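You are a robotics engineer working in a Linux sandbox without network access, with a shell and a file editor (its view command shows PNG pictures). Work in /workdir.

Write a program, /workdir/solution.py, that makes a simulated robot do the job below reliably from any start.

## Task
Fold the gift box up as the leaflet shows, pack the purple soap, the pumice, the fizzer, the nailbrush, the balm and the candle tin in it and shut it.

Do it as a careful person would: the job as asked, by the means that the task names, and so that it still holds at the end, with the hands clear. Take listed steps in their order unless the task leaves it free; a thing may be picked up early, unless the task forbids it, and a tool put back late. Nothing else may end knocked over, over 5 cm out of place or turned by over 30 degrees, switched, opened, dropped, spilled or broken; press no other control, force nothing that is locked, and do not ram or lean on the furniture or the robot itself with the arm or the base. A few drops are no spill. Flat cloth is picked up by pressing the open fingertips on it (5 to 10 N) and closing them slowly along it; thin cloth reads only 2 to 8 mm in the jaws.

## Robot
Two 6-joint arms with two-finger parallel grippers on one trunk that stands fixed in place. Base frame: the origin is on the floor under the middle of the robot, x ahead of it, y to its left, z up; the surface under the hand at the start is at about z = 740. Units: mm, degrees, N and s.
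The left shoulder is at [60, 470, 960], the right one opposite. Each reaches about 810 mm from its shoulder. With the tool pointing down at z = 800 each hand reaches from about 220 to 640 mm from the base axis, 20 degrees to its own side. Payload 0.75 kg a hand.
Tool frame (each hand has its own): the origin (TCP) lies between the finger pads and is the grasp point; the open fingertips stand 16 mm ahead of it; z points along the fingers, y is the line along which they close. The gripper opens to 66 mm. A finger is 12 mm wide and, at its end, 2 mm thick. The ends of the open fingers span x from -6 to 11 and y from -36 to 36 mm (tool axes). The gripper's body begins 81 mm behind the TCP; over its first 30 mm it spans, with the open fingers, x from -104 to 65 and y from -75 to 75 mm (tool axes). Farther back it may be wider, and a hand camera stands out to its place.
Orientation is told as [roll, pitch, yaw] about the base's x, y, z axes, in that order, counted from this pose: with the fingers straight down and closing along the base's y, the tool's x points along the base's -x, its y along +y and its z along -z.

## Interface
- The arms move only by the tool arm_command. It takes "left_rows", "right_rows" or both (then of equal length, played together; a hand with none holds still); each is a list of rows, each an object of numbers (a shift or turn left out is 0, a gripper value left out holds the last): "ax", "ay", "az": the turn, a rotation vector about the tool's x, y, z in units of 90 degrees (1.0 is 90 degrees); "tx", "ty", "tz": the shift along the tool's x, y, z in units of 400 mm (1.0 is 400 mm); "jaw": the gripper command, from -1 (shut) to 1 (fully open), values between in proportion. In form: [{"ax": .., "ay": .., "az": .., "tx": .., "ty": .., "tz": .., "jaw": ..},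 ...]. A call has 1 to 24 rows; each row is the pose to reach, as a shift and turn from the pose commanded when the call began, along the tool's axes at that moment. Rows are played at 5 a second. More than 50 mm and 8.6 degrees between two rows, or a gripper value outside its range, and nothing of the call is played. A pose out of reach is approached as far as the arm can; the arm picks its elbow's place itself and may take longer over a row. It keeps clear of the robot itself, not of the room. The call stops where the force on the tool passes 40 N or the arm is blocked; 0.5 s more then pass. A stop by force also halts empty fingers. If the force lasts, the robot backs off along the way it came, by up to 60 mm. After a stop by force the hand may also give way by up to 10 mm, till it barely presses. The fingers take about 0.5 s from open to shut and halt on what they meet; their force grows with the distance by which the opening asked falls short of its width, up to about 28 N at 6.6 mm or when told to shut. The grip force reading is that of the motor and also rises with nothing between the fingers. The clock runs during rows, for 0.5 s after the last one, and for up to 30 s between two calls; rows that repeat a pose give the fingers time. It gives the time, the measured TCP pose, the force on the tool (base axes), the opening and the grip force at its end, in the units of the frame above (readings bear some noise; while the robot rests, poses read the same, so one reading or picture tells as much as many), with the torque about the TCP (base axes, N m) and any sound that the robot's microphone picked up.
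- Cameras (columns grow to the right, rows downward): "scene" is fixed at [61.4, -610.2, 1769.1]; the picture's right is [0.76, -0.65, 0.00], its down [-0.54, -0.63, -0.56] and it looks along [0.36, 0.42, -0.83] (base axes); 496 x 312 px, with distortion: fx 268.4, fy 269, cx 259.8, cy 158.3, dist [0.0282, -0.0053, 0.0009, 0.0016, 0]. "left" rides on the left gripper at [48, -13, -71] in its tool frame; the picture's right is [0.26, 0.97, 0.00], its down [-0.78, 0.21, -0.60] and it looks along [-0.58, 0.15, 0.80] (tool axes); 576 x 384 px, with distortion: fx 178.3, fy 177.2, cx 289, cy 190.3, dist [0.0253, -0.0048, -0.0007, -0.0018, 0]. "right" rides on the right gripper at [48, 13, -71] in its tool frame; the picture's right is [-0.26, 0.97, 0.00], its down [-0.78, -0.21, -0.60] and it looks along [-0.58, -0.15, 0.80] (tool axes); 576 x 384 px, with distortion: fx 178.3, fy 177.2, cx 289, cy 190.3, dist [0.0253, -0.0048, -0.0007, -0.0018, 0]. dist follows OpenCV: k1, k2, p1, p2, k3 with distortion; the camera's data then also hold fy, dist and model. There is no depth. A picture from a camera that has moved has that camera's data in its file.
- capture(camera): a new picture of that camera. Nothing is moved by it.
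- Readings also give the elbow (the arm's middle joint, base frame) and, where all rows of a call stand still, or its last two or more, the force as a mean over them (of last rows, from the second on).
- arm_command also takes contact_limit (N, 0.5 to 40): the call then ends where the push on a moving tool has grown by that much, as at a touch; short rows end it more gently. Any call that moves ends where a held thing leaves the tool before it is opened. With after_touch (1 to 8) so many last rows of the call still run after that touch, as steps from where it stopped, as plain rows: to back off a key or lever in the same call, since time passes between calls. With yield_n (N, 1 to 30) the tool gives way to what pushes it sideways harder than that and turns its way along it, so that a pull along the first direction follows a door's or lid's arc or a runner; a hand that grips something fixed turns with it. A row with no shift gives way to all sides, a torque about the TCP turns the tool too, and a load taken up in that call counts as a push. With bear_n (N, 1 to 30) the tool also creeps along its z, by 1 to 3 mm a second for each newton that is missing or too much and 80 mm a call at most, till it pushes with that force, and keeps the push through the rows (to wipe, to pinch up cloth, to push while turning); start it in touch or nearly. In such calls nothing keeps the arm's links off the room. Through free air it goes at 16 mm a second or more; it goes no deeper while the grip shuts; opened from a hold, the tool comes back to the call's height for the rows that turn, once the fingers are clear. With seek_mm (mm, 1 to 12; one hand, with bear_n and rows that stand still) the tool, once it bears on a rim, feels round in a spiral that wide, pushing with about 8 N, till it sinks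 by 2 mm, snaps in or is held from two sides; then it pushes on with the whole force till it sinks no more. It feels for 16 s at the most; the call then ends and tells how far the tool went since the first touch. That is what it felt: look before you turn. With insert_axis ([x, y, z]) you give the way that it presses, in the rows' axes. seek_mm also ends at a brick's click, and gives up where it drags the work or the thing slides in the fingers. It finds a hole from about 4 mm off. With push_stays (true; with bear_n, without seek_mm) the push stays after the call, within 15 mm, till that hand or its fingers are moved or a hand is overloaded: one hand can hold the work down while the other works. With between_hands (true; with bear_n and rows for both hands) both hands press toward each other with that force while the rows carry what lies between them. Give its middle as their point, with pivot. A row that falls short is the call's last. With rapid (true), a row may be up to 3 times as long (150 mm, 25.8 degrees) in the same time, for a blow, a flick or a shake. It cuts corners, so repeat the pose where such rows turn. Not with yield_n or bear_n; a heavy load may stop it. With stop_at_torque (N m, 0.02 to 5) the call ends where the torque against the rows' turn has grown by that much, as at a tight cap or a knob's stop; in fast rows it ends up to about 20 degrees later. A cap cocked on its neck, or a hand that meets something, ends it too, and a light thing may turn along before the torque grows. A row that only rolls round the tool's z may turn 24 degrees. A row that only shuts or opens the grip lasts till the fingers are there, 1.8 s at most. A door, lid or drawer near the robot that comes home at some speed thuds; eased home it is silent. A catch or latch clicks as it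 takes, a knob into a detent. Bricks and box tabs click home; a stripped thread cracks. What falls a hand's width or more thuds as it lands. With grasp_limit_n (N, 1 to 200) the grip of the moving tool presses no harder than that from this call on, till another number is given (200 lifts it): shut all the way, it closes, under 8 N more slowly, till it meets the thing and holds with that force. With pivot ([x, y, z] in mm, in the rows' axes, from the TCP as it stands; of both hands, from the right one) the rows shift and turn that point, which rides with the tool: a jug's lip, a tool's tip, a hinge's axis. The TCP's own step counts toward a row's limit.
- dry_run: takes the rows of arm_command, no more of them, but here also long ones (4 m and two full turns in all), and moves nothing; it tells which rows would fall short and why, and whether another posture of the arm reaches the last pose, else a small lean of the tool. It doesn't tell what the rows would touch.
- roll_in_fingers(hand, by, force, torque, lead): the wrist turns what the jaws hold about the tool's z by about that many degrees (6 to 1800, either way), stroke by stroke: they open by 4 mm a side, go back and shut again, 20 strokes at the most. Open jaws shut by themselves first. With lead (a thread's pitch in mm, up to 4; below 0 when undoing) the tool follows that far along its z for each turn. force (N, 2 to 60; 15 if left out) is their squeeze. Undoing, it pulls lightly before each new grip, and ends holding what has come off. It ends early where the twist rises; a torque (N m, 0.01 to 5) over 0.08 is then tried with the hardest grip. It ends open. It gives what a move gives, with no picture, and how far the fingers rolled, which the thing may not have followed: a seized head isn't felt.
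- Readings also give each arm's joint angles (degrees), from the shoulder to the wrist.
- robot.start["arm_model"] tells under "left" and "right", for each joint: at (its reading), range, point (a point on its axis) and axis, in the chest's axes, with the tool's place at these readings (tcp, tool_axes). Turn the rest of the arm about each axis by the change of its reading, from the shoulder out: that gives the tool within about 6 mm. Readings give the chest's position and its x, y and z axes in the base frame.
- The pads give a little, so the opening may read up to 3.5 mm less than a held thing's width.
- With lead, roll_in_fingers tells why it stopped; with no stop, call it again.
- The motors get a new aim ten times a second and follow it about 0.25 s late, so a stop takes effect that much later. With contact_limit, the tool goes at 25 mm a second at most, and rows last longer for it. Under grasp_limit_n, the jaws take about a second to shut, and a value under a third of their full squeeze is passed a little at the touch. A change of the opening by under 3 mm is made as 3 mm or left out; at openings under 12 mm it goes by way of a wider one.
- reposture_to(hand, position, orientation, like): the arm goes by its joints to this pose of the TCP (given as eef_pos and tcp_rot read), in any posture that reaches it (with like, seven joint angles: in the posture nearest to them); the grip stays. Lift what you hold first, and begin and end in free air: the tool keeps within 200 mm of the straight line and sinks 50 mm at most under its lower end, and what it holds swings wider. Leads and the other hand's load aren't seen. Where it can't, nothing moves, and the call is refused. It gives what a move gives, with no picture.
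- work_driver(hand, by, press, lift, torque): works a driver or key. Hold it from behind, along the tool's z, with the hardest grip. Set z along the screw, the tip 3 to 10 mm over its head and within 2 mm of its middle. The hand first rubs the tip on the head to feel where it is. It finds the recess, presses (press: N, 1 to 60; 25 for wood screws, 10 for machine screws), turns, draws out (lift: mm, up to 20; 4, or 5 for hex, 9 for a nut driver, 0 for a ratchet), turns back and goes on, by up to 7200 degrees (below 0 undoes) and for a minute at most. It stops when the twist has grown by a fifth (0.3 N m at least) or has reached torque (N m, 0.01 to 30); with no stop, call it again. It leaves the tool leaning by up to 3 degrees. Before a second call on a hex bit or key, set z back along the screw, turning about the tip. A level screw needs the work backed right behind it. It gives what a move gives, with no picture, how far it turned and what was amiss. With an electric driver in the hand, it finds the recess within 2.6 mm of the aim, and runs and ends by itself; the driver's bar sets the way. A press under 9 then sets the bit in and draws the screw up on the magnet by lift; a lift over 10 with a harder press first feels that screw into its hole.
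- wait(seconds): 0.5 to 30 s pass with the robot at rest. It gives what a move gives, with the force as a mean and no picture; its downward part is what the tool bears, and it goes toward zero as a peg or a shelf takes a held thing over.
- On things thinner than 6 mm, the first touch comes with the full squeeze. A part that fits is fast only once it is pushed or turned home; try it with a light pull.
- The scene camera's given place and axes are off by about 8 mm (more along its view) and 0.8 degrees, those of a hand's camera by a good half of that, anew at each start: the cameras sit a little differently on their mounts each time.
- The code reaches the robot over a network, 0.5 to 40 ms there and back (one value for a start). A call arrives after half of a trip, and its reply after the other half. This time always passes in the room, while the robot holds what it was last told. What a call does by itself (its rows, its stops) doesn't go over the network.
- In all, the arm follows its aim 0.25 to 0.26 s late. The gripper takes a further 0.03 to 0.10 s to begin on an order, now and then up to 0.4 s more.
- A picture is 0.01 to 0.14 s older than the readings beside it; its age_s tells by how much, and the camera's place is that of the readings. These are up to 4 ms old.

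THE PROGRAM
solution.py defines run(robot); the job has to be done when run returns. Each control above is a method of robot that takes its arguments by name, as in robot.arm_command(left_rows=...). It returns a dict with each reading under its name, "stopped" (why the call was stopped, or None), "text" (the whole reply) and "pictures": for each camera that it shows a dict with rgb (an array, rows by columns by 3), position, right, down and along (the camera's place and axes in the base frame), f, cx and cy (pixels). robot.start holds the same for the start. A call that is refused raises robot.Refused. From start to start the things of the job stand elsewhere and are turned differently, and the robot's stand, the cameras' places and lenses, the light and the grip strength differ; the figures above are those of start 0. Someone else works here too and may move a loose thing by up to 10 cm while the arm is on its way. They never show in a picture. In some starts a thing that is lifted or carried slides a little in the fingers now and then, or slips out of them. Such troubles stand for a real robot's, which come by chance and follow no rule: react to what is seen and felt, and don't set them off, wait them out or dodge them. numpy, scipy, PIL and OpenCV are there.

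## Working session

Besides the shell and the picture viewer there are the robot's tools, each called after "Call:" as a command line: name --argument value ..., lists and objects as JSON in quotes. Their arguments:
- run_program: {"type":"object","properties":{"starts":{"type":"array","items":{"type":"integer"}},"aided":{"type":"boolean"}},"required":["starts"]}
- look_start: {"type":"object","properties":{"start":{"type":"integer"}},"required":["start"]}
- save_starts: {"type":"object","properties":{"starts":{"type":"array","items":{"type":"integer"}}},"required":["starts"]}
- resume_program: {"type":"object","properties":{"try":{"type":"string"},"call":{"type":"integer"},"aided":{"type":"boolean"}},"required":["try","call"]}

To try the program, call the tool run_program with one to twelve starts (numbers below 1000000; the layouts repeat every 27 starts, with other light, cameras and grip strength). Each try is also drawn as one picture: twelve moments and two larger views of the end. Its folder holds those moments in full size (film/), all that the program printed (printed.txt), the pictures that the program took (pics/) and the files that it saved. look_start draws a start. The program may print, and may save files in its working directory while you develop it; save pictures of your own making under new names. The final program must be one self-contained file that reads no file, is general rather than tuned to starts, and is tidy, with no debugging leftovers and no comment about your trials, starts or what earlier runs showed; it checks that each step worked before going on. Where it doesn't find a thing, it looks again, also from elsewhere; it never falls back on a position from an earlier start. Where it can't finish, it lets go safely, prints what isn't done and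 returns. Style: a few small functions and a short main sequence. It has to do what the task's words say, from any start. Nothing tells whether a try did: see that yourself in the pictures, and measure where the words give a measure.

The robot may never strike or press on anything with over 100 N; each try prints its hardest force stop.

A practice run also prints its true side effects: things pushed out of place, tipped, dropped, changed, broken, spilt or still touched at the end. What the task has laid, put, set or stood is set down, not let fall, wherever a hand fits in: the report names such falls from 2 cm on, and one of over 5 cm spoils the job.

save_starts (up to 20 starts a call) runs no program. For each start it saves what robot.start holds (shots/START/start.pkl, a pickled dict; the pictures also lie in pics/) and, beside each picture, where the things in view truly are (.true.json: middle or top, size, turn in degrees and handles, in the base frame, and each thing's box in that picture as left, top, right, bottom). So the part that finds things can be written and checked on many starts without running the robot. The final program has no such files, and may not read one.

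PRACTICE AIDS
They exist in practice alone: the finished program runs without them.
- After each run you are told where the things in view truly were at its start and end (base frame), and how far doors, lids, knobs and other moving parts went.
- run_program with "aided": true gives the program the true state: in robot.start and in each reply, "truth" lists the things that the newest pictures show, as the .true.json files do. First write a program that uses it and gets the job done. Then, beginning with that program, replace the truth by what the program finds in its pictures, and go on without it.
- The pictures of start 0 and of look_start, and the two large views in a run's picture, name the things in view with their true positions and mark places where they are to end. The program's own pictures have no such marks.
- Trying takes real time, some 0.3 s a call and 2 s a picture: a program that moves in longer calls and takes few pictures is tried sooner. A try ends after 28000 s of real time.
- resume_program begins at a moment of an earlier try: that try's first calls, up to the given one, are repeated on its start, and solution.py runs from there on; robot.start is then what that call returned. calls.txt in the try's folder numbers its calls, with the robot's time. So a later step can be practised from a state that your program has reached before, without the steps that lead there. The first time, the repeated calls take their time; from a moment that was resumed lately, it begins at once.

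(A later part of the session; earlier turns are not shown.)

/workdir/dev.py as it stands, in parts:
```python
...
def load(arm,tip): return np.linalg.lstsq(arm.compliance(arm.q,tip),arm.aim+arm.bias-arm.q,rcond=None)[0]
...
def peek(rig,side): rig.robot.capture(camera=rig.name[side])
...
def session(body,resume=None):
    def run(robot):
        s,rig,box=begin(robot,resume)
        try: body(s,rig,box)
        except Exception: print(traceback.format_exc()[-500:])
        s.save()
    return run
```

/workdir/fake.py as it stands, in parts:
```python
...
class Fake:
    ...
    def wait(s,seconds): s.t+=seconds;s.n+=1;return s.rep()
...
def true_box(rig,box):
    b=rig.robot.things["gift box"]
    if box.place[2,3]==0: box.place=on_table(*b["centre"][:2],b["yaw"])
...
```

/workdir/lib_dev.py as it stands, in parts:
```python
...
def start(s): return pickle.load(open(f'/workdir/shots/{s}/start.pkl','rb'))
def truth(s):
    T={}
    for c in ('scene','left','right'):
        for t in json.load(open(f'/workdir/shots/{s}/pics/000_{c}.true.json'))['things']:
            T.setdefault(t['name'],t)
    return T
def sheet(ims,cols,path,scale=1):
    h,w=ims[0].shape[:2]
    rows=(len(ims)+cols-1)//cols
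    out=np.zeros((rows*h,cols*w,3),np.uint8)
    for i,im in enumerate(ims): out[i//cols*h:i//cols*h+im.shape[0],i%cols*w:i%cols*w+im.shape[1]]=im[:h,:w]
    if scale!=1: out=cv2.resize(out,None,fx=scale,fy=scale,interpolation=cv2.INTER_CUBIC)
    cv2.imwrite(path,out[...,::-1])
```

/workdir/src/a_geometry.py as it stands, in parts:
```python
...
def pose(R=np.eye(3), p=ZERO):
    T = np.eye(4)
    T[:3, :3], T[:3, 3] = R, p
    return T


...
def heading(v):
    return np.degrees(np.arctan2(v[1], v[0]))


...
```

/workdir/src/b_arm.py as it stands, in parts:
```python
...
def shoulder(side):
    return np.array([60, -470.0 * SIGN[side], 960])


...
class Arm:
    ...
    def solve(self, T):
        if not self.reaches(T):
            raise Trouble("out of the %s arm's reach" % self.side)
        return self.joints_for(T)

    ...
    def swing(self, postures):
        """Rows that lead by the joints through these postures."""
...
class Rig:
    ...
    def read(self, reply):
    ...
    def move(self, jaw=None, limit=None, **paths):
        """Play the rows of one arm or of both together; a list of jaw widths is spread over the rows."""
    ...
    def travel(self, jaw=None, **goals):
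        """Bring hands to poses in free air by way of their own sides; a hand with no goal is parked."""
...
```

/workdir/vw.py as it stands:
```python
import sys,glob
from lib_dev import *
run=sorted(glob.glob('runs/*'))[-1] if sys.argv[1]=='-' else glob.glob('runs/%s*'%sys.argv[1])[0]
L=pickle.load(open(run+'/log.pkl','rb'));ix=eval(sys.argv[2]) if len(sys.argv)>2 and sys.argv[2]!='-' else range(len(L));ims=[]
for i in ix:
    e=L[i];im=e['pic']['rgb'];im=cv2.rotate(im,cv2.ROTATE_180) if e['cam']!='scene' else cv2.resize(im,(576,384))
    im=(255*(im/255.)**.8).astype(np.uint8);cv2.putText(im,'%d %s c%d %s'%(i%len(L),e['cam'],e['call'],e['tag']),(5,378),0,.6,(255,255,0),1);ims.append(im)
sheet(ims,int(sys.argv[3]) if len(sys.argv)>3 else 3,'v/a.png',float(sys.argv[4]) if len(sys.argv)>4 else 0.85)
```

```bash
cd /workdir; cat kin.py | head -70; cat flatfit.py; cat cal2.py; cat shape2.py; cat lib_dev.py
```

```text
import numpy as np, cv2
from scipy.spatial.transform import Rotation as Rot
R0=np.diag([-1.,1,-1])
def rpy(r): return Rot.from_euler('xyz',r,degrees=True).as_matrix()@R0
def torpy(R): return Rot.from_matrix(R@R0).as_euler('xyz',degrees=True)
def rx(a): c,s=np.cos(np.radians(a)),np.sin(np.radians(a)); return np.array([[1,0,0],[0,c,-s],[0,s,c]])
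def ry(a): c,s=np.cos(np.radians(a)),np.sin(np.radians(a)); return np.array([[c,0,s],[0,1,0],[-s,0,c]])
def rz(a): c,s=np.cos(np.radians(a)),np.sin(np.radians(a)); return np.array([[c,-s,0],[s,c,0],[0,0,1]])
def pose(R=np.eye(3),p=(0,0,0)):
    T=np.eye(4);T[:3,:3]=R;T[:3,3]=p;return T
def inv(T): return pose(T[:3,:3].T,-T[:3,:3].T@T[:3,3])
def tf(T,P): return np.asarray(P,float)@T[:3,:3].T+T[:3,3]
def twist(x): return pose(Rot.from_rotvec(x[3:6],degrees=True).as_matrix(),x[:3])
def untwist(T): return np.r_[T[:3,3],Rot.from_matrix(T[:3,:3]).as_rotvec(degrees=True)]
SG={'left':-1,'right':1}
UP=np.array([59.55,0,300.]);FORE=300.;HAND=199.75
LO=np.array([-175,-104,2,-175,-105,-175.]);HI=np.array([175,70,178,175,126,175.])
def shoulder(side): return np.array([60,-470.*SG[side],960])
def chain(side,q):
    s=SG[side];p=shoulder(side)
    R1=rz(s*q[0]);R2=R1@ry(q[1]);e=p+R2@UP
    R3=R2@ry(q[2]);w=e+R3[:,2]*FORE
    R4=R3@rz(s*q[3]);R5=R4@ry(q[4]);R6=R5@rz(s*q[5])
    pts=np.array([p,p,e,w,w,w]);axs=np.array([[0,0,s],R1[:,1],R1[:,1],s*R3[:,2],R4[:,1],s*R5[:,2]])
    return pose(R6,w+R6[:,2]*HAND),pts,axs
def fk(side,q): return chain(side,q)[0]
def ik(side,T,flip=False):
    s=SG[side];w=T[:3,3]-T[:3,2]*HAND-shoulder(side)
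    a=np.degrees(np.arctan2(w[1],w[0]));r=np.hypot(w[0],w[1]);d=np.hypot(r,w[2])
    L=np.hypot(UP[0],UP[2]);b=np.degrees(np.arctan2(UP[0],UP[2]))
    if d>=L+FORE: return None
    up=np.degrees(np.arctan2(r,w[2])-np.arccos((L*L+d*d-FORE**2)/(2*L*d)))
    bend=180-np.degrees(np.arccos((L*L+FORE**2-d*d)/(2*L*FORE)))
    q1=up-b;q2=bend+b
    M=(rz(a)@ry(q1+q2)).T@T[:3,:3]
    k=-1 if flip else 1
    q4=k*np.degrees(np.arccos(np.clip(M[2,2],-1,1)))
    q3=np.degrees(np.arctan2(k*M[1,2],k*M[0,2]));q5=np.degrees(np.arctan2(k*M[2,1],-k*M[2,0]))
    return np.array([s*a,q1,q2,s*q3,q4,s*q5])
def joints(r,side): return np.delete(r[side+'_joint angles'],2)
def toolpose(r,side): return pose(rpy(r[side+'_tcp_rot']),r[side+'_eef_pos'])
def campose(p): return pose(np.array([p['right'],p['down'],p['along']]).T,p['position'])
def project(pic,Pc):
    z=np.maximum(Pc[...,2],1e-3);x=Pc[...,0]/z;y=Pc[...,1]/z;k1,k2,p1,p2,_=pic['dist']
    r2=np.minimum(x*x+y*y,5);g=1+k1*r2+k2*r2*r2
    return np.stack([pic['cx']+pic['f']*(x*g+2*p1*x*y+p2*(r2+2*x*x)),pic['cy']+pic['fy']*(y*g+p1*(r2+2*y*y)+2*p2*x*y)],-1)
def rays(pic,px):
    K=np.array([[pic['f'],0,pic['cx']],[0,pic['fy'],pic['cy']],[0,0,1]])
    n=cv2.undistortPointsIter(np.asarray(px,float).reshape(-1,1,2),K,np.array(pic['dist'],float),None,None,(3,20,1e-6)).reshape(-1,2)
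    return np.c_[n,np.ones(len(n))]
def topview(pic,C,B,box,z=3,k=3):
    u=np.arange(box[0],box[1],1/k);v=np.arange(box[3],box[2],-1/k)
    U,V=np.meshgrid(u,v);P=np.stack([U,V,np.full_like(U,z)],-1)
    px=project(pic,tf(inv(C)@B,P)).astype(np.float32)
    return cv2.remap(pic['rgb'],px[...,0],px[...,1],cv2.INTER_CUBIC)
from kin import *
from scipy.ndimage import map_coordinates
HALF=[(0,-199.3),(31,-199.3),(32,-202.3),(65,-202.3),(66,-199.3),(83,-199.3),(84.6,-146.3),(127,-146.3),(135.7,-128),(135.7,-88.3),(137.7,-88.3),(137.7,88.3),(135.7,88.3),(135.7,127),(126.5,146.3),(88,146.3),(88,150),(100,155.5),(110,167),(118,180),(124.5,195),(124.5,293),(82.5,310),(82.5,316),(77,316),(66,358),(0,358)]
def samples(half=HALF,step=3):
    poly=np.array(half+[(-u,v) for u,v in half[::-1]],float);P=[];N=[]
    for a,b in zip(poly,np.roll(poly,-1,0)):
        L=np.linalg.norm(b-a)
        if L<8: continue
        t=(b-a)/L
        for s in np.arange(3,L-2,step): P.append(a+t*s);N.append([t[1],-t[0]])
    return np.c_[P,np.full(len(P),3.)],np.c_[N,np.zeros(len(N))]
def pinkness(rgb):
    f=rgb.astype(np.float32)
    return f[...,2]-0.8*f[...,1]+0.25*(f[...,0]-f[...,1])
def fit(pic,C,B,half=HALF):
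    g=cv2.GaussianBlur(pinkness(pic['rgb']),(0,0),0.7);f=pic['rgb'].astype(float)
    P,N=samples(half);P=tf(B,P);N=N@B[:3,:3].T;H,W=g.shape;C0=C
    lum=f[...,2]
    for reach in (30,25,15,8,5,3,3):
        Pc=tf(inv(C),P);px=project(pic,Pc);t=project(pic,tf(inv(C),P+np.cross([0,0,1],N)))-px
        n=np.c_[t[:,1],-t[:,0]];n/=np.linalg.norm(n,axis=1)[:,None]+1e-9
        n*=np.sign(np.sum(n*(project(pic,tf(inv(C),P+N))-px),1))[:,None]
        ok=(Pc[:,2]>20)&(np.hypot(Pc[:,0],Pc[:,1])<2.1*Pc[:,2])&(px[:,0]>4)&(px[:,0]<W-5)&(px[:,1]>4)&(px[:,1]<H-5)
        s=np.arange(-reach-3,reach+3.1,.5);Q=px[:,None]+n[:,None]*s[None,:,None]
        pr=map_coordinates(g,[Q[...,1],Q[...,0]],order=1,mode='nearest')
        pl=map_coordinates(lum,[Q[...,1],Q[...,0]],order=1,mode='nearest')
        rb=map_coordinates((f[...,0]-f[...,2])/(f[...,0]+10),[Q[...,1],Q[...,0]],order=1,mode='nearest')
        sc=(pr[:,:-12]-pr[:,12:]>20)&(rb[:,12:]>0.2)
        d=(pl[:,5:-7]-pl[:,7:-5])*sc
        k=d.argmax(1);i=np.arange(len(k));ok&=(d[i,k]>10)&(k>0)&(k<d.shape[1]-1)
        k=np.clip(k,1,d.shape[1]-2);a,b,c=d[i,k-1],d[i,k],d[i,k+1]
        off=s[6+k]+0.25*(a-c)/(a-2*b+c-1e-9);tgt=px+n*off[:,None]
        if ok.sum()<20: return None,None
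        for it in range(4):
            res=lambda x: np.sum((project(pic,tf(inv(C@twist(x)),P[ok]))-tgt[ok])*n[ok],1)
            r=res(np.zeros(6));J=np.array([(res(e*1e-3)-r)*1e3 for e in np.eye(6)]).T
            w=1/(1+(r/(reach/5))**2)
            Wp=np.diag(1/np.array([10,10,10,3,3,3.])**2)*reach
            C=C@twist(-np.linalg.solve(J.T@(J*w[:,None])+Wp,J.T@(w*r)+Wp@untwist(inv(C0)@C)))
    return C,dict(n=ok.sum(),rms=np.median(abs(r)),H=J.T@(J*w[:,None]),P=P[ok],tgt=tgt[ok],nn=n[ok],w=w)
from lib_dev import *
from flatfit import *
from scipy.optimize import least_squares
np.set_printoptions(precision=1,suppress=True,linewidth=170)
def grav(side,q):
    T,pts,axs=chain(side,q);g=np.array([0,0,-1.])
    coms=[(1,0.8,(pts[1]+2*pts[2])/3),(2,0.75,(pts[2]+pts[3])/2),(4,1.0,pts[3]+T[:3,2]*95-T[:3,0]*15)]
    return np.array([sum(m*9.81e-3*axs[j]@np.cross(c-pts[j],g) for k,m,c in coms if k>=j or k==4) for j in range(6)])
if __name__=='__main__':
 for run,B in (('005_start0',pose(rz(12),[390,13,740])),('005_start23',pose(rz(14),[393,-47,740]))):
  L=pickle.load(open('runs/%s/log.pkl'%run,'rb'))[1:]
  for side in ('left','right'):
    sig=np.r_[np.full(6,3),np.array([8,8,8,.5,.5,.5]),np.full(6,.5),np.full(6,1),np.array([1,1,.3,.02,.02,.5])]
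    z=np.zeros(30)
    def cam(x,q,g,M): return fk(side,q+x[:6]+x[12:18]*g+x[18:24]*np.tanh(g/.03))@twist(x[6:12])@M
    for rep in range(2):
        D=[]
        for e in L:
            if e['side']!=side: continue
            T=toolpose(e['read'],side);C0=campose(e['pic']);q=joints(e['read'],side);g=grav(side,q);M=inv(T)@C0
            q=q+np.clip(ik(side,T)-q,-.3,.3)
            C,inf=fit(e['pic'],cam(z*sig,q,g,M),B)
            if C is None or inf['rms']>.5: continue
            D.append((q,T,M,C,np.linalg.cholesky(np.linalg.inv(np.linalg.inv(inf['H']*.2)+np.diag([.3,.3,.3,.05,.05,.05])**2)).T,g,inf))
        def errs(z):
            x=z*sig
            return [untwist(inv(B@twist(x[24:])@inv(B)@C)@cam(x,q,g,M)) for q,T,M,C,W,g,_ in D]
        r=least_squares(lambda z:np.r_[np.concatenate([d[4]@e for d,e in zip(D,errs(z))]),z],z,loss='soft_l1',f_scale=2,max_nfev=25);z=r.x
    x=z*sig
    print(run,side,len(D),'cost %.0f'%r.cost,'q',x[:6],'t',x[6:12],'g',x[12:18],'l',x[18:24])
    if side=='right':
      for d,e in zip(D,errs(z)):
        q,T,M,C,W,g,inf=d;Tt=C@inv(M)@inv(twist(x[6:12]))
        print(q.round(0),inf['n'],'%.2f'%inf['rms'],'chi %.1f'%np.linalg.norm(W@e),'tip',(Tt-cam(x,q,g,M)@inv(M)@inv(twist(x[6:12])))[:3,3],'raw',(Tt-T)[:3,3],'dq',ik(side,Tt)-q)
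from lib_dev import *
from kin import *
from scipy.optimize import least_squares
from scipy.ndimage import map_coordinates
np.set_printoptions(precision=2,suppress=True,linewidth=170)
L=pickle.load(open('runs/007_start0/log.pkl','rb'))
def nominal(side):
    Ms=[inv(toolpose(d,side))@campose(d['pictures'][side]) for d in map(start,range(29))]
    return pose(Rot.from_matrix([m[:3,:3] for m in Ms]).mean().as_matrix(),np.mean([m[:3,3] for m in Ms],0)),np.std([untwist(inv(Ms[0])@m) for m in Ms],0)
M={}
for s in ('left','right'): M[s],sd=nominal(s);print(s,M[s][:3],sd)
print(np.std([[start(s)['pictures']['left'][k] for k in('f','cx','cy')] for s in range(29)],0))
def fp(P,sg,w): return P*[1,sg,1]+[0,sg*w/2,0]
pic=L[17]['pic'];un=lambda x,y,ox=0,oy=0:(575-((x-ox)/1.4),383-((y-oy)/1.4))
obs=[(0,1,66,un(332,296)),(1,1,66,un(340,277)),(3,1,66,un(303,75)),(0,-1,66,un(489,334)),(1,-1,66,un(488,314)),(3,-1,66,un(606,100))]
obs+=[(i,1,16,un(*p,0,537.6)) for i,p in enumerate([(387,847),(392,828),(272,757),(386,620)])]+[(i,-1,16,un(*p,0,537.6)) for i,p in enumerate([(426,857),(428,838),(552,817),(497,620)])]
P0=np.array([(7,.5,16),(-2,.5,16),(21,16,-22),(-28,7,-40.)])
r=least_squares(lambda x:np.r_[np.concatenate([project(pic,tf(inv(pose(p=x[12:])@M['left']),fp(x[:12].reshape(4,3)[i],sg,w)))-p for i,sg,w,p in obs]),x[12:]*[3,.1,3],(x[:12]-P0.ravel())*.05],np.r_[P0.ravel(),0,0,0])
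print(r.x[:12].reshape(4,3),r.x[12:],r.fun[:28].round(0));P=r.x[:12].reshape(4,3)
views=[(0,e['cam'],e['pic'],e['read'][e['cam']+'_width']) for e in L[17:]]+[(s,c,start(s)['pictures'][c],66) for s in range(1,29) for c in('left','right')]
keys=sorted({v[:2] for v in views});X={k:np.zeros(6) for k in keys}
SEG=[(0,2,np.linspace(.08,.8,16)),(1,3,np.linspace(.05,.8,20)),(0,1,np.linspace(.3,.7,4))]
def pts(P,w,Mx,pic):
    o=[];N=[]
    for sg in (1,-1):
        Q=fp(P,sg,w);c=project(pic,tf(inv(Mx),Q.mean(0)))
        for a,b,t in SEG:
            p=project(pic,tf(inv(Mx),Q[a]+np.outer(t,Q[b]-Q[a])));d=p[-1]-p[0];n=np.array([d[1],-d[0]])/np.linalg.norm(d);n*=np.sign(n@(p[len(p)//2]-c))
            o.append(p);N.append(np.tile(n,(len(p),1)))
    return np.concatenate(o),np.concatenate(N)
def mount(c,x): return pose(p=x[:3])@M[c]@twist(np.r_[0,0,0,x[3:]])
for reach in (20,14,8,5,3,3):
    obs=[]
    for s,c,pic,w in views:
        if w<10: continue
        p,n=pts(P,w,mount(c,X[s,c]),pic);t=np.arange(-reach-2,reach+2.1,.5);Q=p[:,None]+n[:,None]*t[None,:,None]
        f=cv2.GaussianBlur(pic['rgb'].astype(np.float32),(0,0),.7);pr=map_coordinates(f[...,0],[Q[...,1],Q[...,0]],order=1)
        d=(pr[:,6:-2]-pr[:,2:-6])*(pr[:,:-8]<70);k=d.argmax(1);i=np.arange(len(k));ok=(d[i,k]>12)&(k>0)&(k<d.shape[1]-1)
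        k=np.clip(k,1,d.shape[1]-2);a,b,cc=d[i,k-1],d[i,k],d[i,k+1];tg=p+n*(t[4+k]+np.clip(.25*(a-cc)/(a-2*b+cc-1e-9),-.5,.5))[:,None]
        obs.append((s,c,pic,w,tg,n,ok))
    for it in range(3):
        nP=12;H=np.zeros((12+6*len(keys),)*2);g=np.zeros(len(H));rs=[]
        for s,c,pic,w,tg,n,ok in obs:
            res=lambda z:np.sum((pts(P+z[:12].reshape(4,3),w,mount(c,X[s,c]+z[12:]),pic)[0]-tg)*n,1)[ok]
            r=res(np.zeros(18));J=np.array([(res(e*1e-3)-r)*1e3 for e in np.eye(18)]).T;wt=1/(1+(r/(reach/5))**2)*3/reach;rs.append(np.median(abs(r)))
            ix=np.r_[0:12,12+6*keys.index((s,c))+np.arange(6)];H[np.ix_(ix,ix)]+=J.T@(J*wt[:,None]);g[ix]+=J.T@(wt*r)
        pw=np.r_[np.full(12,.02),np.tile(1/np.array([4,4,4,.4,.4,.4])**2,len(keys))];pw[[8,11]]=100
        dz=-np.linalg.solve(H+np.diag(pw),g+pw*np.r_[np.zeros(12),np.concatenate([X[k] for k in keys])])
        P=P+dz[:12].reshape(4,3)
        for i,k in enumerate(keys): X[k]=X[k]+dz[12+6*i:18+6*i]
    print(reach,np.median(rs),P.round(1).tolist())
A=np.array([X[k] for k in keys]);print(A.mean(0),A.std(0));print([(k,X[k].round(1)) for k in keys if k[0] in(0,23)]);print(np.std([M[k[1]][:3,:3].T@X[k][:3] for k in keys],0))
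import pickle,json,cv2,numpy as np
def start(s): return pickle.load(open(f'/workdir/shots/{s}/start.pkl','rb'))
def truth(s):
    T={}
    for c in ('scene','left','right'):
        for t in json.load(open(f'/workdir/shots/{s}/pics/000_{c}.true.json'))['things']:
            T.setdefault(t['name'],t)
    return T
def sheet(ims,cols,path,scale=1):
    h,w=ims[0].shape[:2]
    rows=(len(ims)+cols-1)//cols
    out=np.zeros((rows*h,cols*w,3),np.uint8)
    for i,im in enumerate(ims): out[i//cols*h:i//cols*h+im.shape[0],i%cols*w:i%cols*w+im.shape[1]]=im[:h,:w]
    if scale!=1: out=cv2.resize(out,None,fx=scale,fy=scale,interpolation=cv2.INTER_CUBIC)
    cv2.imwrite(path,out[...,::-1])
```

```bash
cd /workdir; python3 vw.py 058 "range(0,24,2)" 3 0.9; python3 - <<'E'
import pickle,glob
for f in sorted(glob.glob('/workdir/runs/*/log.pkl')):
    try:
        L=pickle.load(open(f,'rb'));print(f.split('/')[-2],len(L),end='; ')
    except Exception as e: print(f,'err')
E
```

```text
005_start0 35; 005_start23 35; 006_start0 110; 006_start5 110; 007_start0 27; 008_start0 12; 009_start0 12; 010_start0 5; 011_start0 6; 012_start0 13; 013_start0 19; 014_start0 0; 015_start0 3; 017_start0 3; 018_start0 2; 019_start0 11; 020_start0 2; 021_start0 4; 023_start0 6; 024_start0 0; 025_start0 2; 026_start0 2; 027_start0 2; 029_start0 0; 030_start0 0; 031_start0 2; 032_start0 9; 033_start0 9; 034_start0 11; 035_start0 5; 036_start0 9; 037_start0 5; 038_start0 3; 039_start0 11; 040_start0 8; 041_start0 15; 042_start0 10; 043_start0 14; 044_start0 23; 045_start0 16; 046_start0 22; 047_start0 18; 048_start0 17; 049_start0 6; 050_start0 7; 051_start0 4; 052_start0 17; 053_start0 6; 054_start0 0; 055_start0 12; 056_start0 7; 057_start0 7; 058_start0 36; 059_start0 9; 060_start0 11; 061_start0 11; 062_start0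 15; 063_start0 24; 064_start0 3; 065_start0 12; 066_start0 7; 067_start0 35; 068_start0 13; 
```

View /workdir/v/a.png

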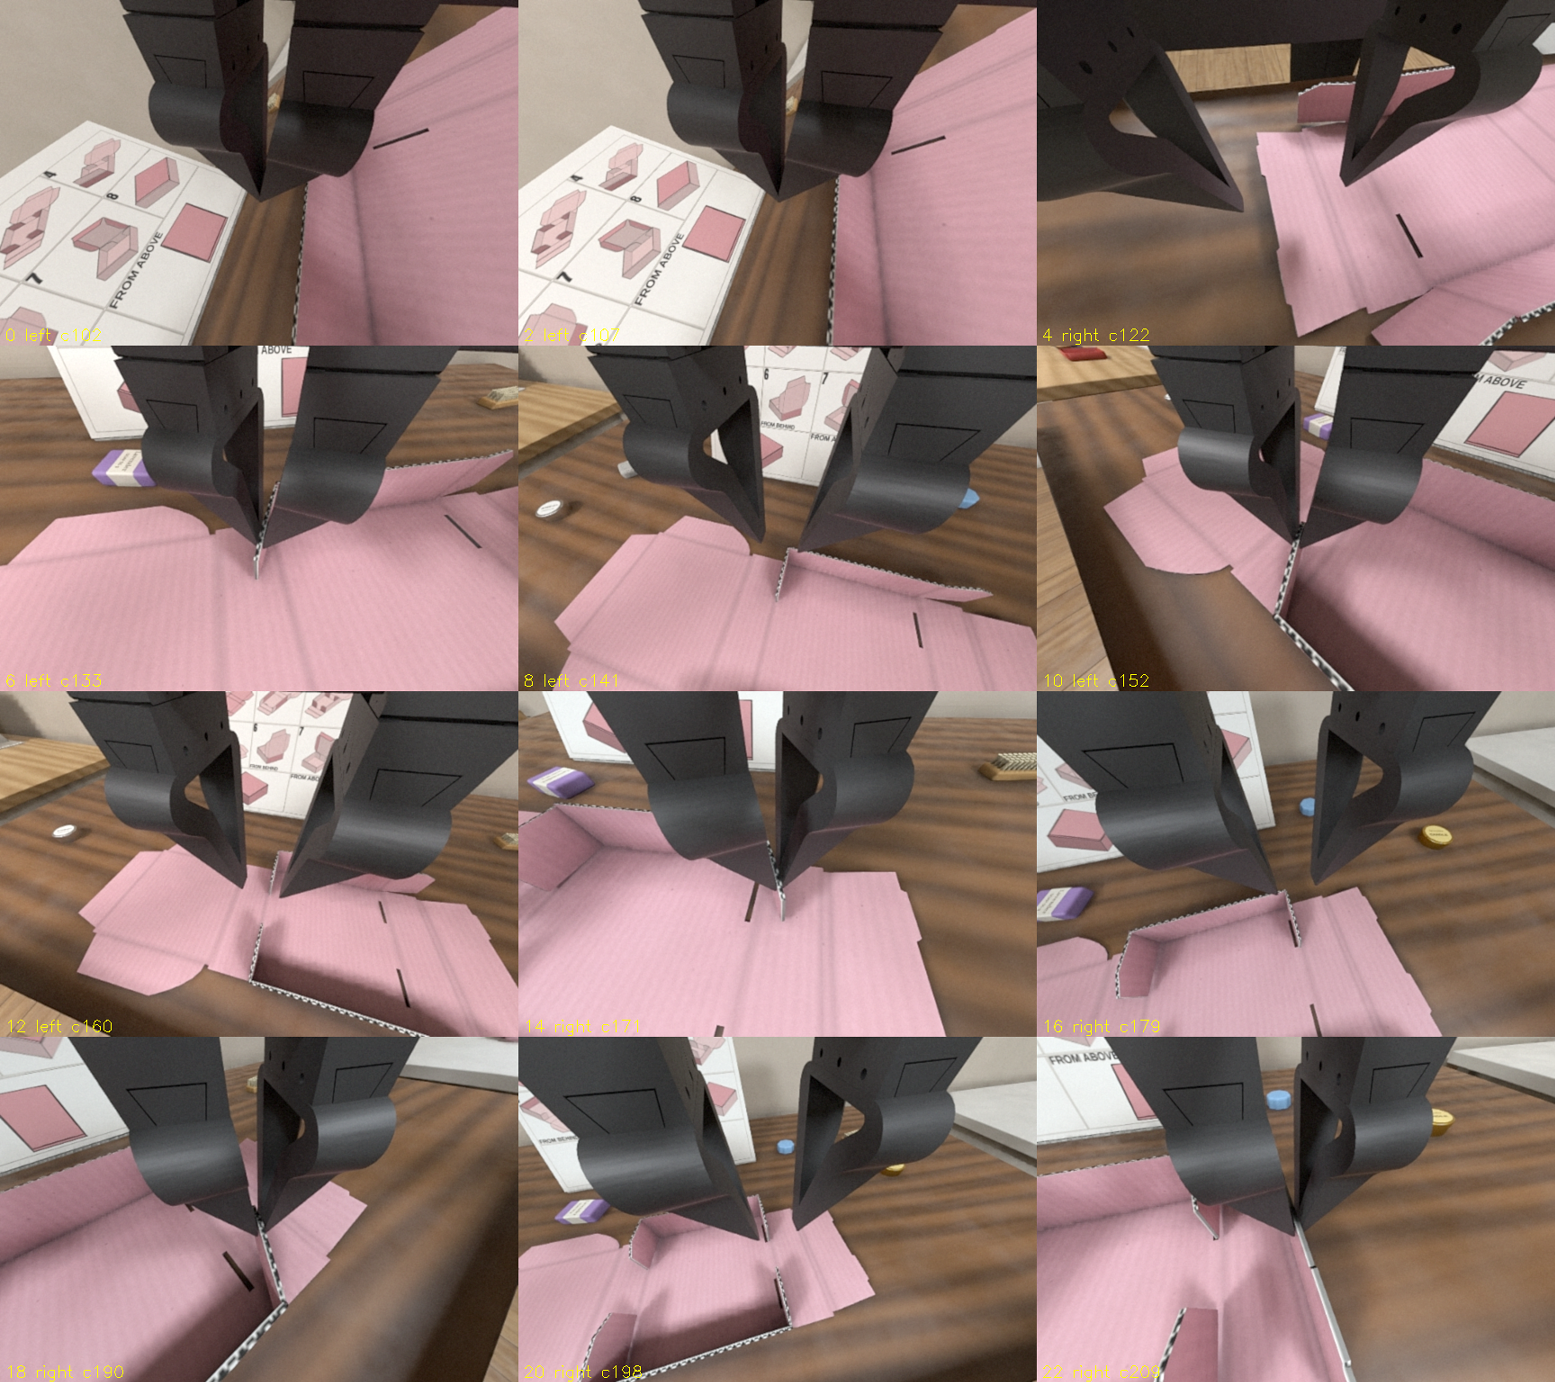

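```bash
cd /workdir; python3 - <<'E'
from lib_dev import *
ims=[]
for s in (1,2,3,5,9,11,14,17,20,23,26,28):
    im=start(s)['pictures']['scene']['rgb'].copy();cv2.putText(im,str(s),(5,20),0,.7,(255,255,0),2);ims.append(im)
sheet(ims,3,'v/a.png',1.1)
for s in range(27):
    T=truth(s);b=T['gift box']
    print(s,b['centre'][:2],b['yaw'],' '.join('%s%s'%(k[:3],tuple(int(v) for v in t['centre'][:2])) for k,t in T.items() if 'gift' not in k))
E
```

```text
0 [390.0, 13.0] 12.0 pur(550, 255) pum(572, 496) fiz(681, -171) nai(674, -369) bal(423, 543) can(529, -372)
1 [373.0, -4.0] 37.0 pur(493, 334) pum(632, 357) fiz(334, -420) nai(441, -279) bal(538, 241) can(639, -426)
2 [474.0, -18.0] 4.0 pur(344, 392) pum(665, 307) fiz(360, -296) nai(480, -372) bal(708, 427) can(495, -525)
3 [406.0, -24.0] 26.0 pur(375, 402) pum(665, 451) fiz(601, -268) nai(692, -348) bal(535, 282) can(532, -454)
4 [451.0, -92.0] 4.0 pur(583, 232) pum(561, 407) fiz(314, -347) nai(443, -407) bal(476, 361) can(617, -345)
5 [377.0, -16.0] 29.0 pur(510, 285) pum(414, 361) fiz(418, -518) nai(401, -311) bal(616, 198) can(506, -274)
6 [431.0, -90.0] 8.0 pur(423, 447) pum(649, 425) fiz(434, -394) nai(367, -473) bal(597, 263) can(525, -358)
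7 [428.0, -164.0] 18.0 pur(298, 465) pum(579, 394) fiz(444, -496) nai(625, -357) bal(571, 205) can(296, -430)
8 [459.0, -48.0] 27.0 pur(461, 441) pum(591, 338) fiz(519, -495) nai(466, -408) bal(655, 230) can(591, -310)
9 [394.0, 148.0] 150.0 pur(615, 486) pum(519, 473) fiz(464, -285) nai(241, -308) bal(713, 289) can(337, -308)
10 [456.0, -89.0] 8.0 pur(501, 372) pum(488, 516) fiz(604, -409) nai(362, -338) bal(638, 374) can(643, -306)
11 [379.0, -15.0] 14.0 pur(478, 469) pum(694, 397) nai(495, -306) bal(311, 454) can(368, -520)
12 [421.0, -205.0] 5.0 pur(631, 183) pum(346, 228) fiz(316, -410) nai(387, -510) bal(587, 279) can(580, -466)
13 [441.0, 19.0] 15.0 pur(706, 400) pum(445, 433) fiz(413, -413) nai(642, -280) can(546, -275)
14 [427.0, -56.0] 8.0 pur(297, 384) pum(411, 369) fiz(341, -481) nai(382, -339) bal(575, 379) can(643, -281)
15 [419.0, -102.0] 26.0 pur(576, 345) pum(317, 396) fiz(277, -380) nai(384, -386) bal(660, 416) can(520, -384)
16 [425.0, -152.0] 23.0 pur(484, 399) pum(498, 288) fiz(677, -356) nai(473, -489) bal(684, 323)
17 [491.0, 58.0] 156.0 pur(338, 230) pum(411, 473) fiz(450, -383) nai(687, -382) bal(408, 327) can(556, -338)
18 [355.0, -141.0] -26.0 pur(362, 283) pum(413, 460) fiz(421, -385) nai(686, -296) bal(444, 265) can(540, -451)
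19 [409.0, -84.0] 40.0 pur(590, 319) pum(409, 332) fiz(394, -422) nai(323, -370) bal(506, 321) can(525, -338)
20 [364.0, -111.0] 21.0 pur(547, 213) pum(558, 330) fiz(362, -457) nai(565, -487) bal(543, 414) can(576, -360)
21 [377.0, -8.0] -22.0 pur(313, 397) pum(436, 478) fiz(411, -372) nai(730, -330) bal(648, 357) can(653, -510)
22 [478.0, -2.0] 16.0 pur(373, 434) pum(659, 154) fiz(483, -289) nai(493, -457) bal(668, 279) can(612, -432)
23 [393.0, -47.0] 14.0 pur(537, 235) pum(439, 488) fiz(634, -313) nai(547, -304) bal(486, 337) can(662, -427)
24 [343.0, 85.0] -173.0 pur(550, 518) pum(442, 331) fiz(288, -316) nai(541, -317) bal(592, 297)
25 [416.0, -7.0] 18.0 pur(675, 417) pum(538, 305) fiz(347, -353) nai(657, -403) bal(478, 441) can(480, -314)
26 [421.0, -27.0] -172.0 pur(391, 335) pum(683, 271) fiz(328, -386) nai(516, -476) bal(490, 450) can(612, -482)
```

View /workdir/v/a.png

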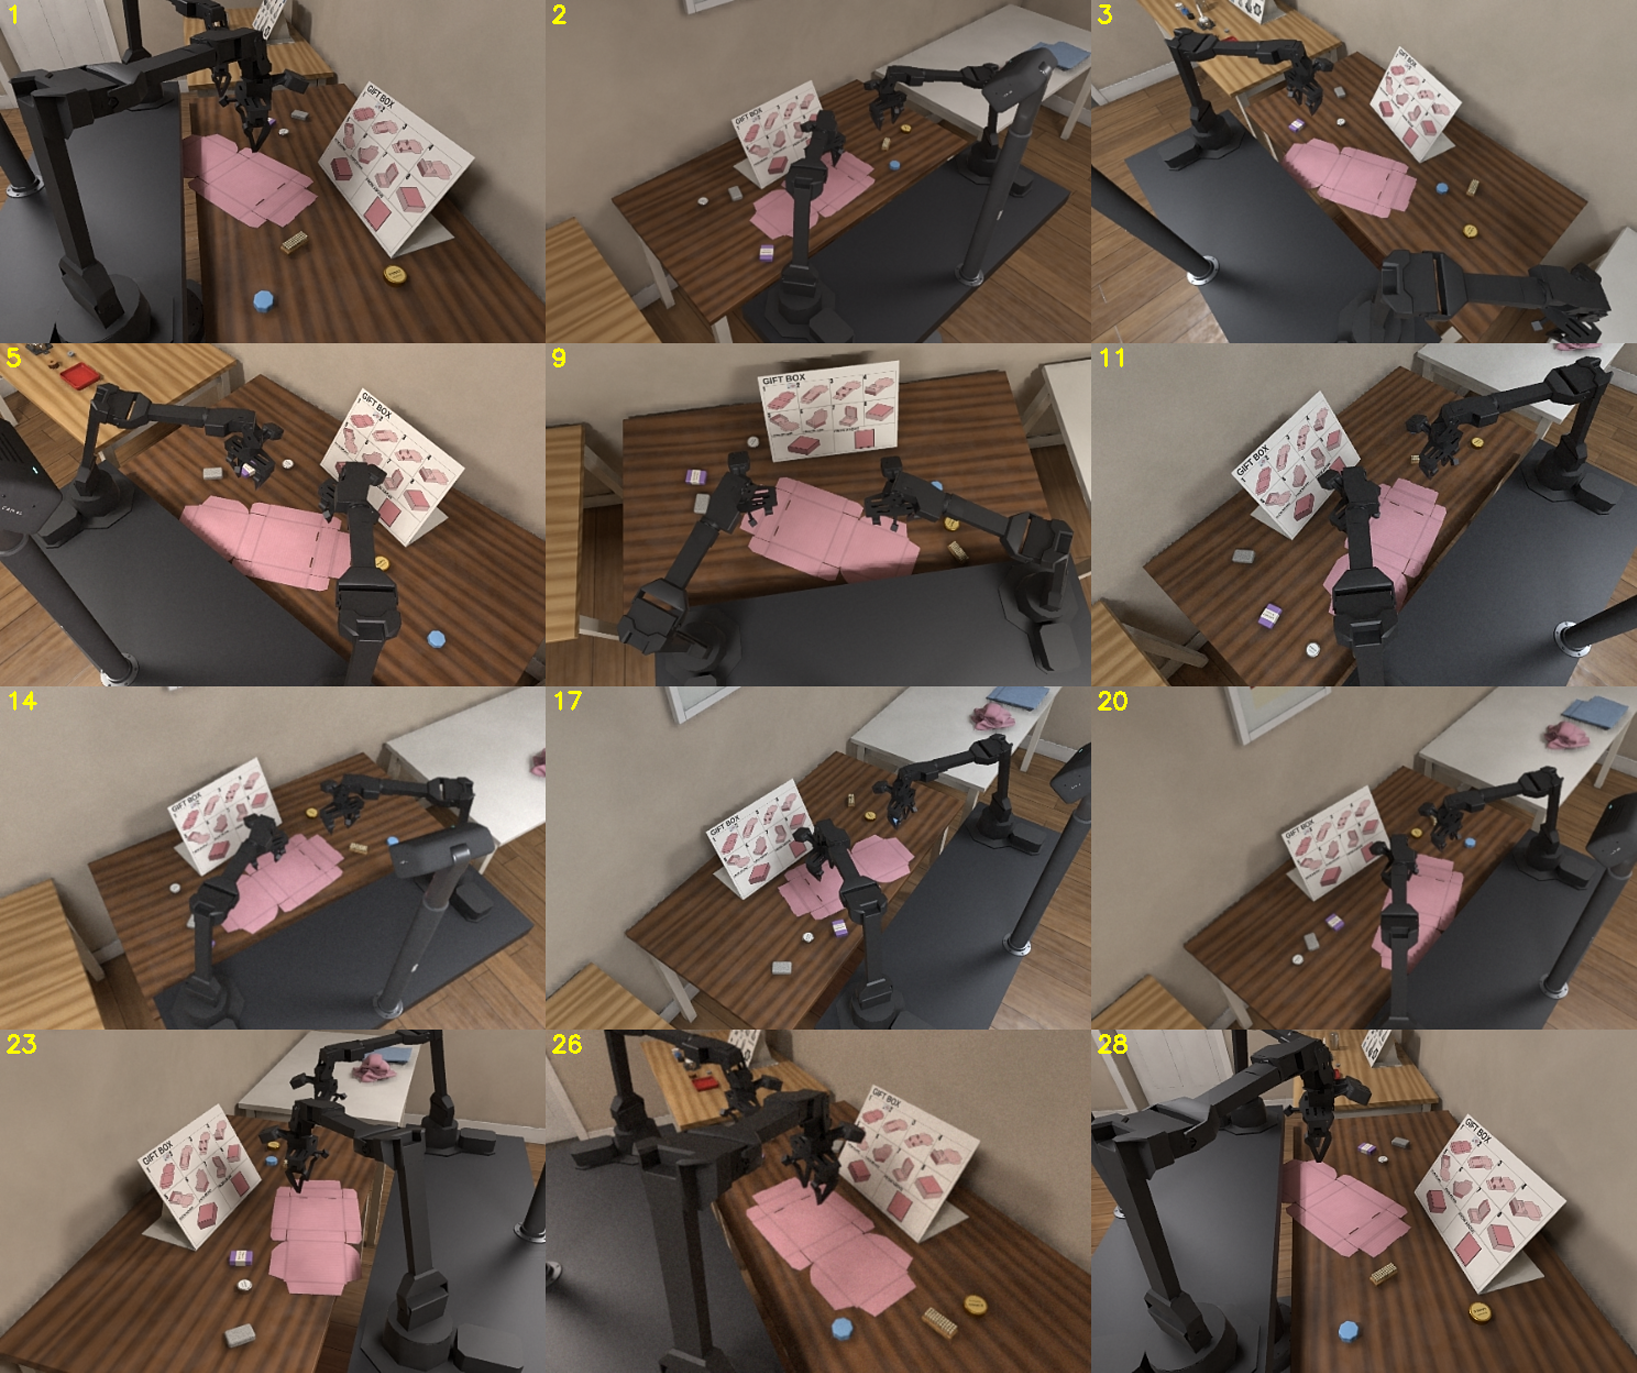

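```bash
cd /workdir; python3 - <<'E'
from lib_dev import *
for s in range(27):
    T=truth(s);l=T.get('leaflet');d=start(s)
    print(s,l and (l['centre'],l['size'],l['yaw']),d['left_eef_pos'],d['right_eef_pos'])
E
cat > solution.py <<'E'
exec(open('/workdir/dev.py').read())
def viewing(side,target,tilt,swing,roll,distance):
    s=-SIGN[side];p=np.array([target[0],target[1]*s,TABLE])
    R=rz(heading(p-shoulder(side))+swing*s)@ry(-tilt)@DOWN@rz(roll*s)
    return pose(R,p-distance*R[:,2])
VIEWS=[((370,400),0,0,0,230),((600,350),25,0,10,240),((400,70),25,-20,60,230),((400,120),5,0,-40,170),((420,130),25,60,10,170),((400,130),10,0,130,170)]
def body(s,rig,box):
  for a in rig.arms.values(): a.offset*=0;a.flex=np.array([0,0,.3,-.3,-.2,0])
  for side in SIGN: peek(rig,side)
  rig.travel()
  for v in VIEWS:
    rig.move(**{side:arm.swing([arm.solve(viewing(side,*v))]) for side,arm in rig.arms.items()})
    rig.wait(.5)
    for side in SIGN: peek(rig,side)
  print(time.time())
print(time.time())
run=session(body)
E
for s in 1 9 12 18 19 24; do python3 fake.py $s | tail -4; done
```

```text
0 None [266.1, 112.7, 1067.1] [345.4, -691.6, 972.3]
1 None [324.1, 139.6, 996.4] [358.4, -212.8, 1036.8]
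2 None [328.5, 128.7, 1015.2] [318.1, -153.1, 1066.0]
3 None [319.2, 151.2, 1062.0] [324.2, -717.0, 999.6]
4 None [278.7, 73.8, 1069.9] [376.8, -178.7, 1010.2]
5 None [340.3, 89.9, 990.0] [360.3, -210.7, 1042.6]
6 None [383.3, 165.3, 981.3] [321.5, -145.4, 1003.2]
7 None [345.2, 69.6, 1033.3] [402.2, -238.8, 985.5]
8 None [392.1, 140.0, 966.9] [432.0, -257.8, 1006.4]
9 None [345.6, 279.8, 1066.1] [280.1, -68.2, 1048.8]
10 None [273.4, 94.6, 1074.2] [380.9, -167.7, 990.3]
11 None [385.9, 156.1, 983.8] [330.9, -122.0, 1003.2]
12 None [350.5, 35.6, 1034.8] [342.0, -239.5, 1023.8]
13 None [323.4, 141.9, 1050.8] [377.0, -177.6, 965.4]
14 None [330.0, 125.5, 1019.2] [313.4, -162.8, 1047.7]
15 None [272.6, 95.4, 1064.3] [320.3, -148.6, 1017.2]
16 None [345.0, 70.8, 1014.3] [317.6, -152.8, 1022.0]
17 None [403.2, 224.4, 1017.3] [324.9, -137.1, 1006.8]
18 None [337.6, 101.6, 982.4] [354.6, -220.2, 1016.0]
19 None [327.2, 132.5, 1056.7] [362.5, -205.1, 969.2]
20 None [344.7, 72.6, 1005.0] [316.5, -155.1, 1024.0]
21 None [379.2, 173.6, 979.5] [322.8, -142.5, 1011.2]
22 None [342.4, 696.7, 1017.5] [431.4, -256.2, 1011.8]
23 None [387.0, 154.9, 981.4] [405.3, -205.8, 997.3]
24 None [346.8, 232.3, 1067.0] [270.5, -100.3, 1067.9]
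25 None [365.6, 200.8, 1027.6] [371.4, -189.6, 984.0]
26 None [331.1, 121.4, 979.0] [371.4, -190.1, 974.5]
1798245844.968696
GAP 26 9 17
1798245845.135348
robot time 26.199999999999996 cpu 0.1713404655456543
1798245845.424661
GAP 26 9 17
1798245845.5999687
robot time 26.799999999999997 cpu 0.17824983596801758
1798245845.8999987
GAP 26 9 17
1798245846.0733554
robot time 27.200000000000003 cpu 0.1761305332183838
1798245846.3824844
GAP 26 9 17
1798245846.5495558
robot time 26.4 cpu 0.1698899269104004
1798245846.854188
GAP 26 9 17
1798245847.0265076
robot time 26.4 cpu 0.17580962181091309
1798245847.328595
GAP 26 9 17
1798245847.499993
robot time 26.799999999999997 cpu 0.17429733276367188
```

```bash
cd /workdir; sed -i 's/((420,130),25,60,10,170),((400,130),10,0,130,170)/((420,170),25,50,10,170),((400,170),10,0,130,170)/' solution.py; python3 fake.py 1 | tail -3
```

```text
1798245855.7846239
1798245855.957417
robot time 26.199999999999996 cpu 0.17648816108703613
```

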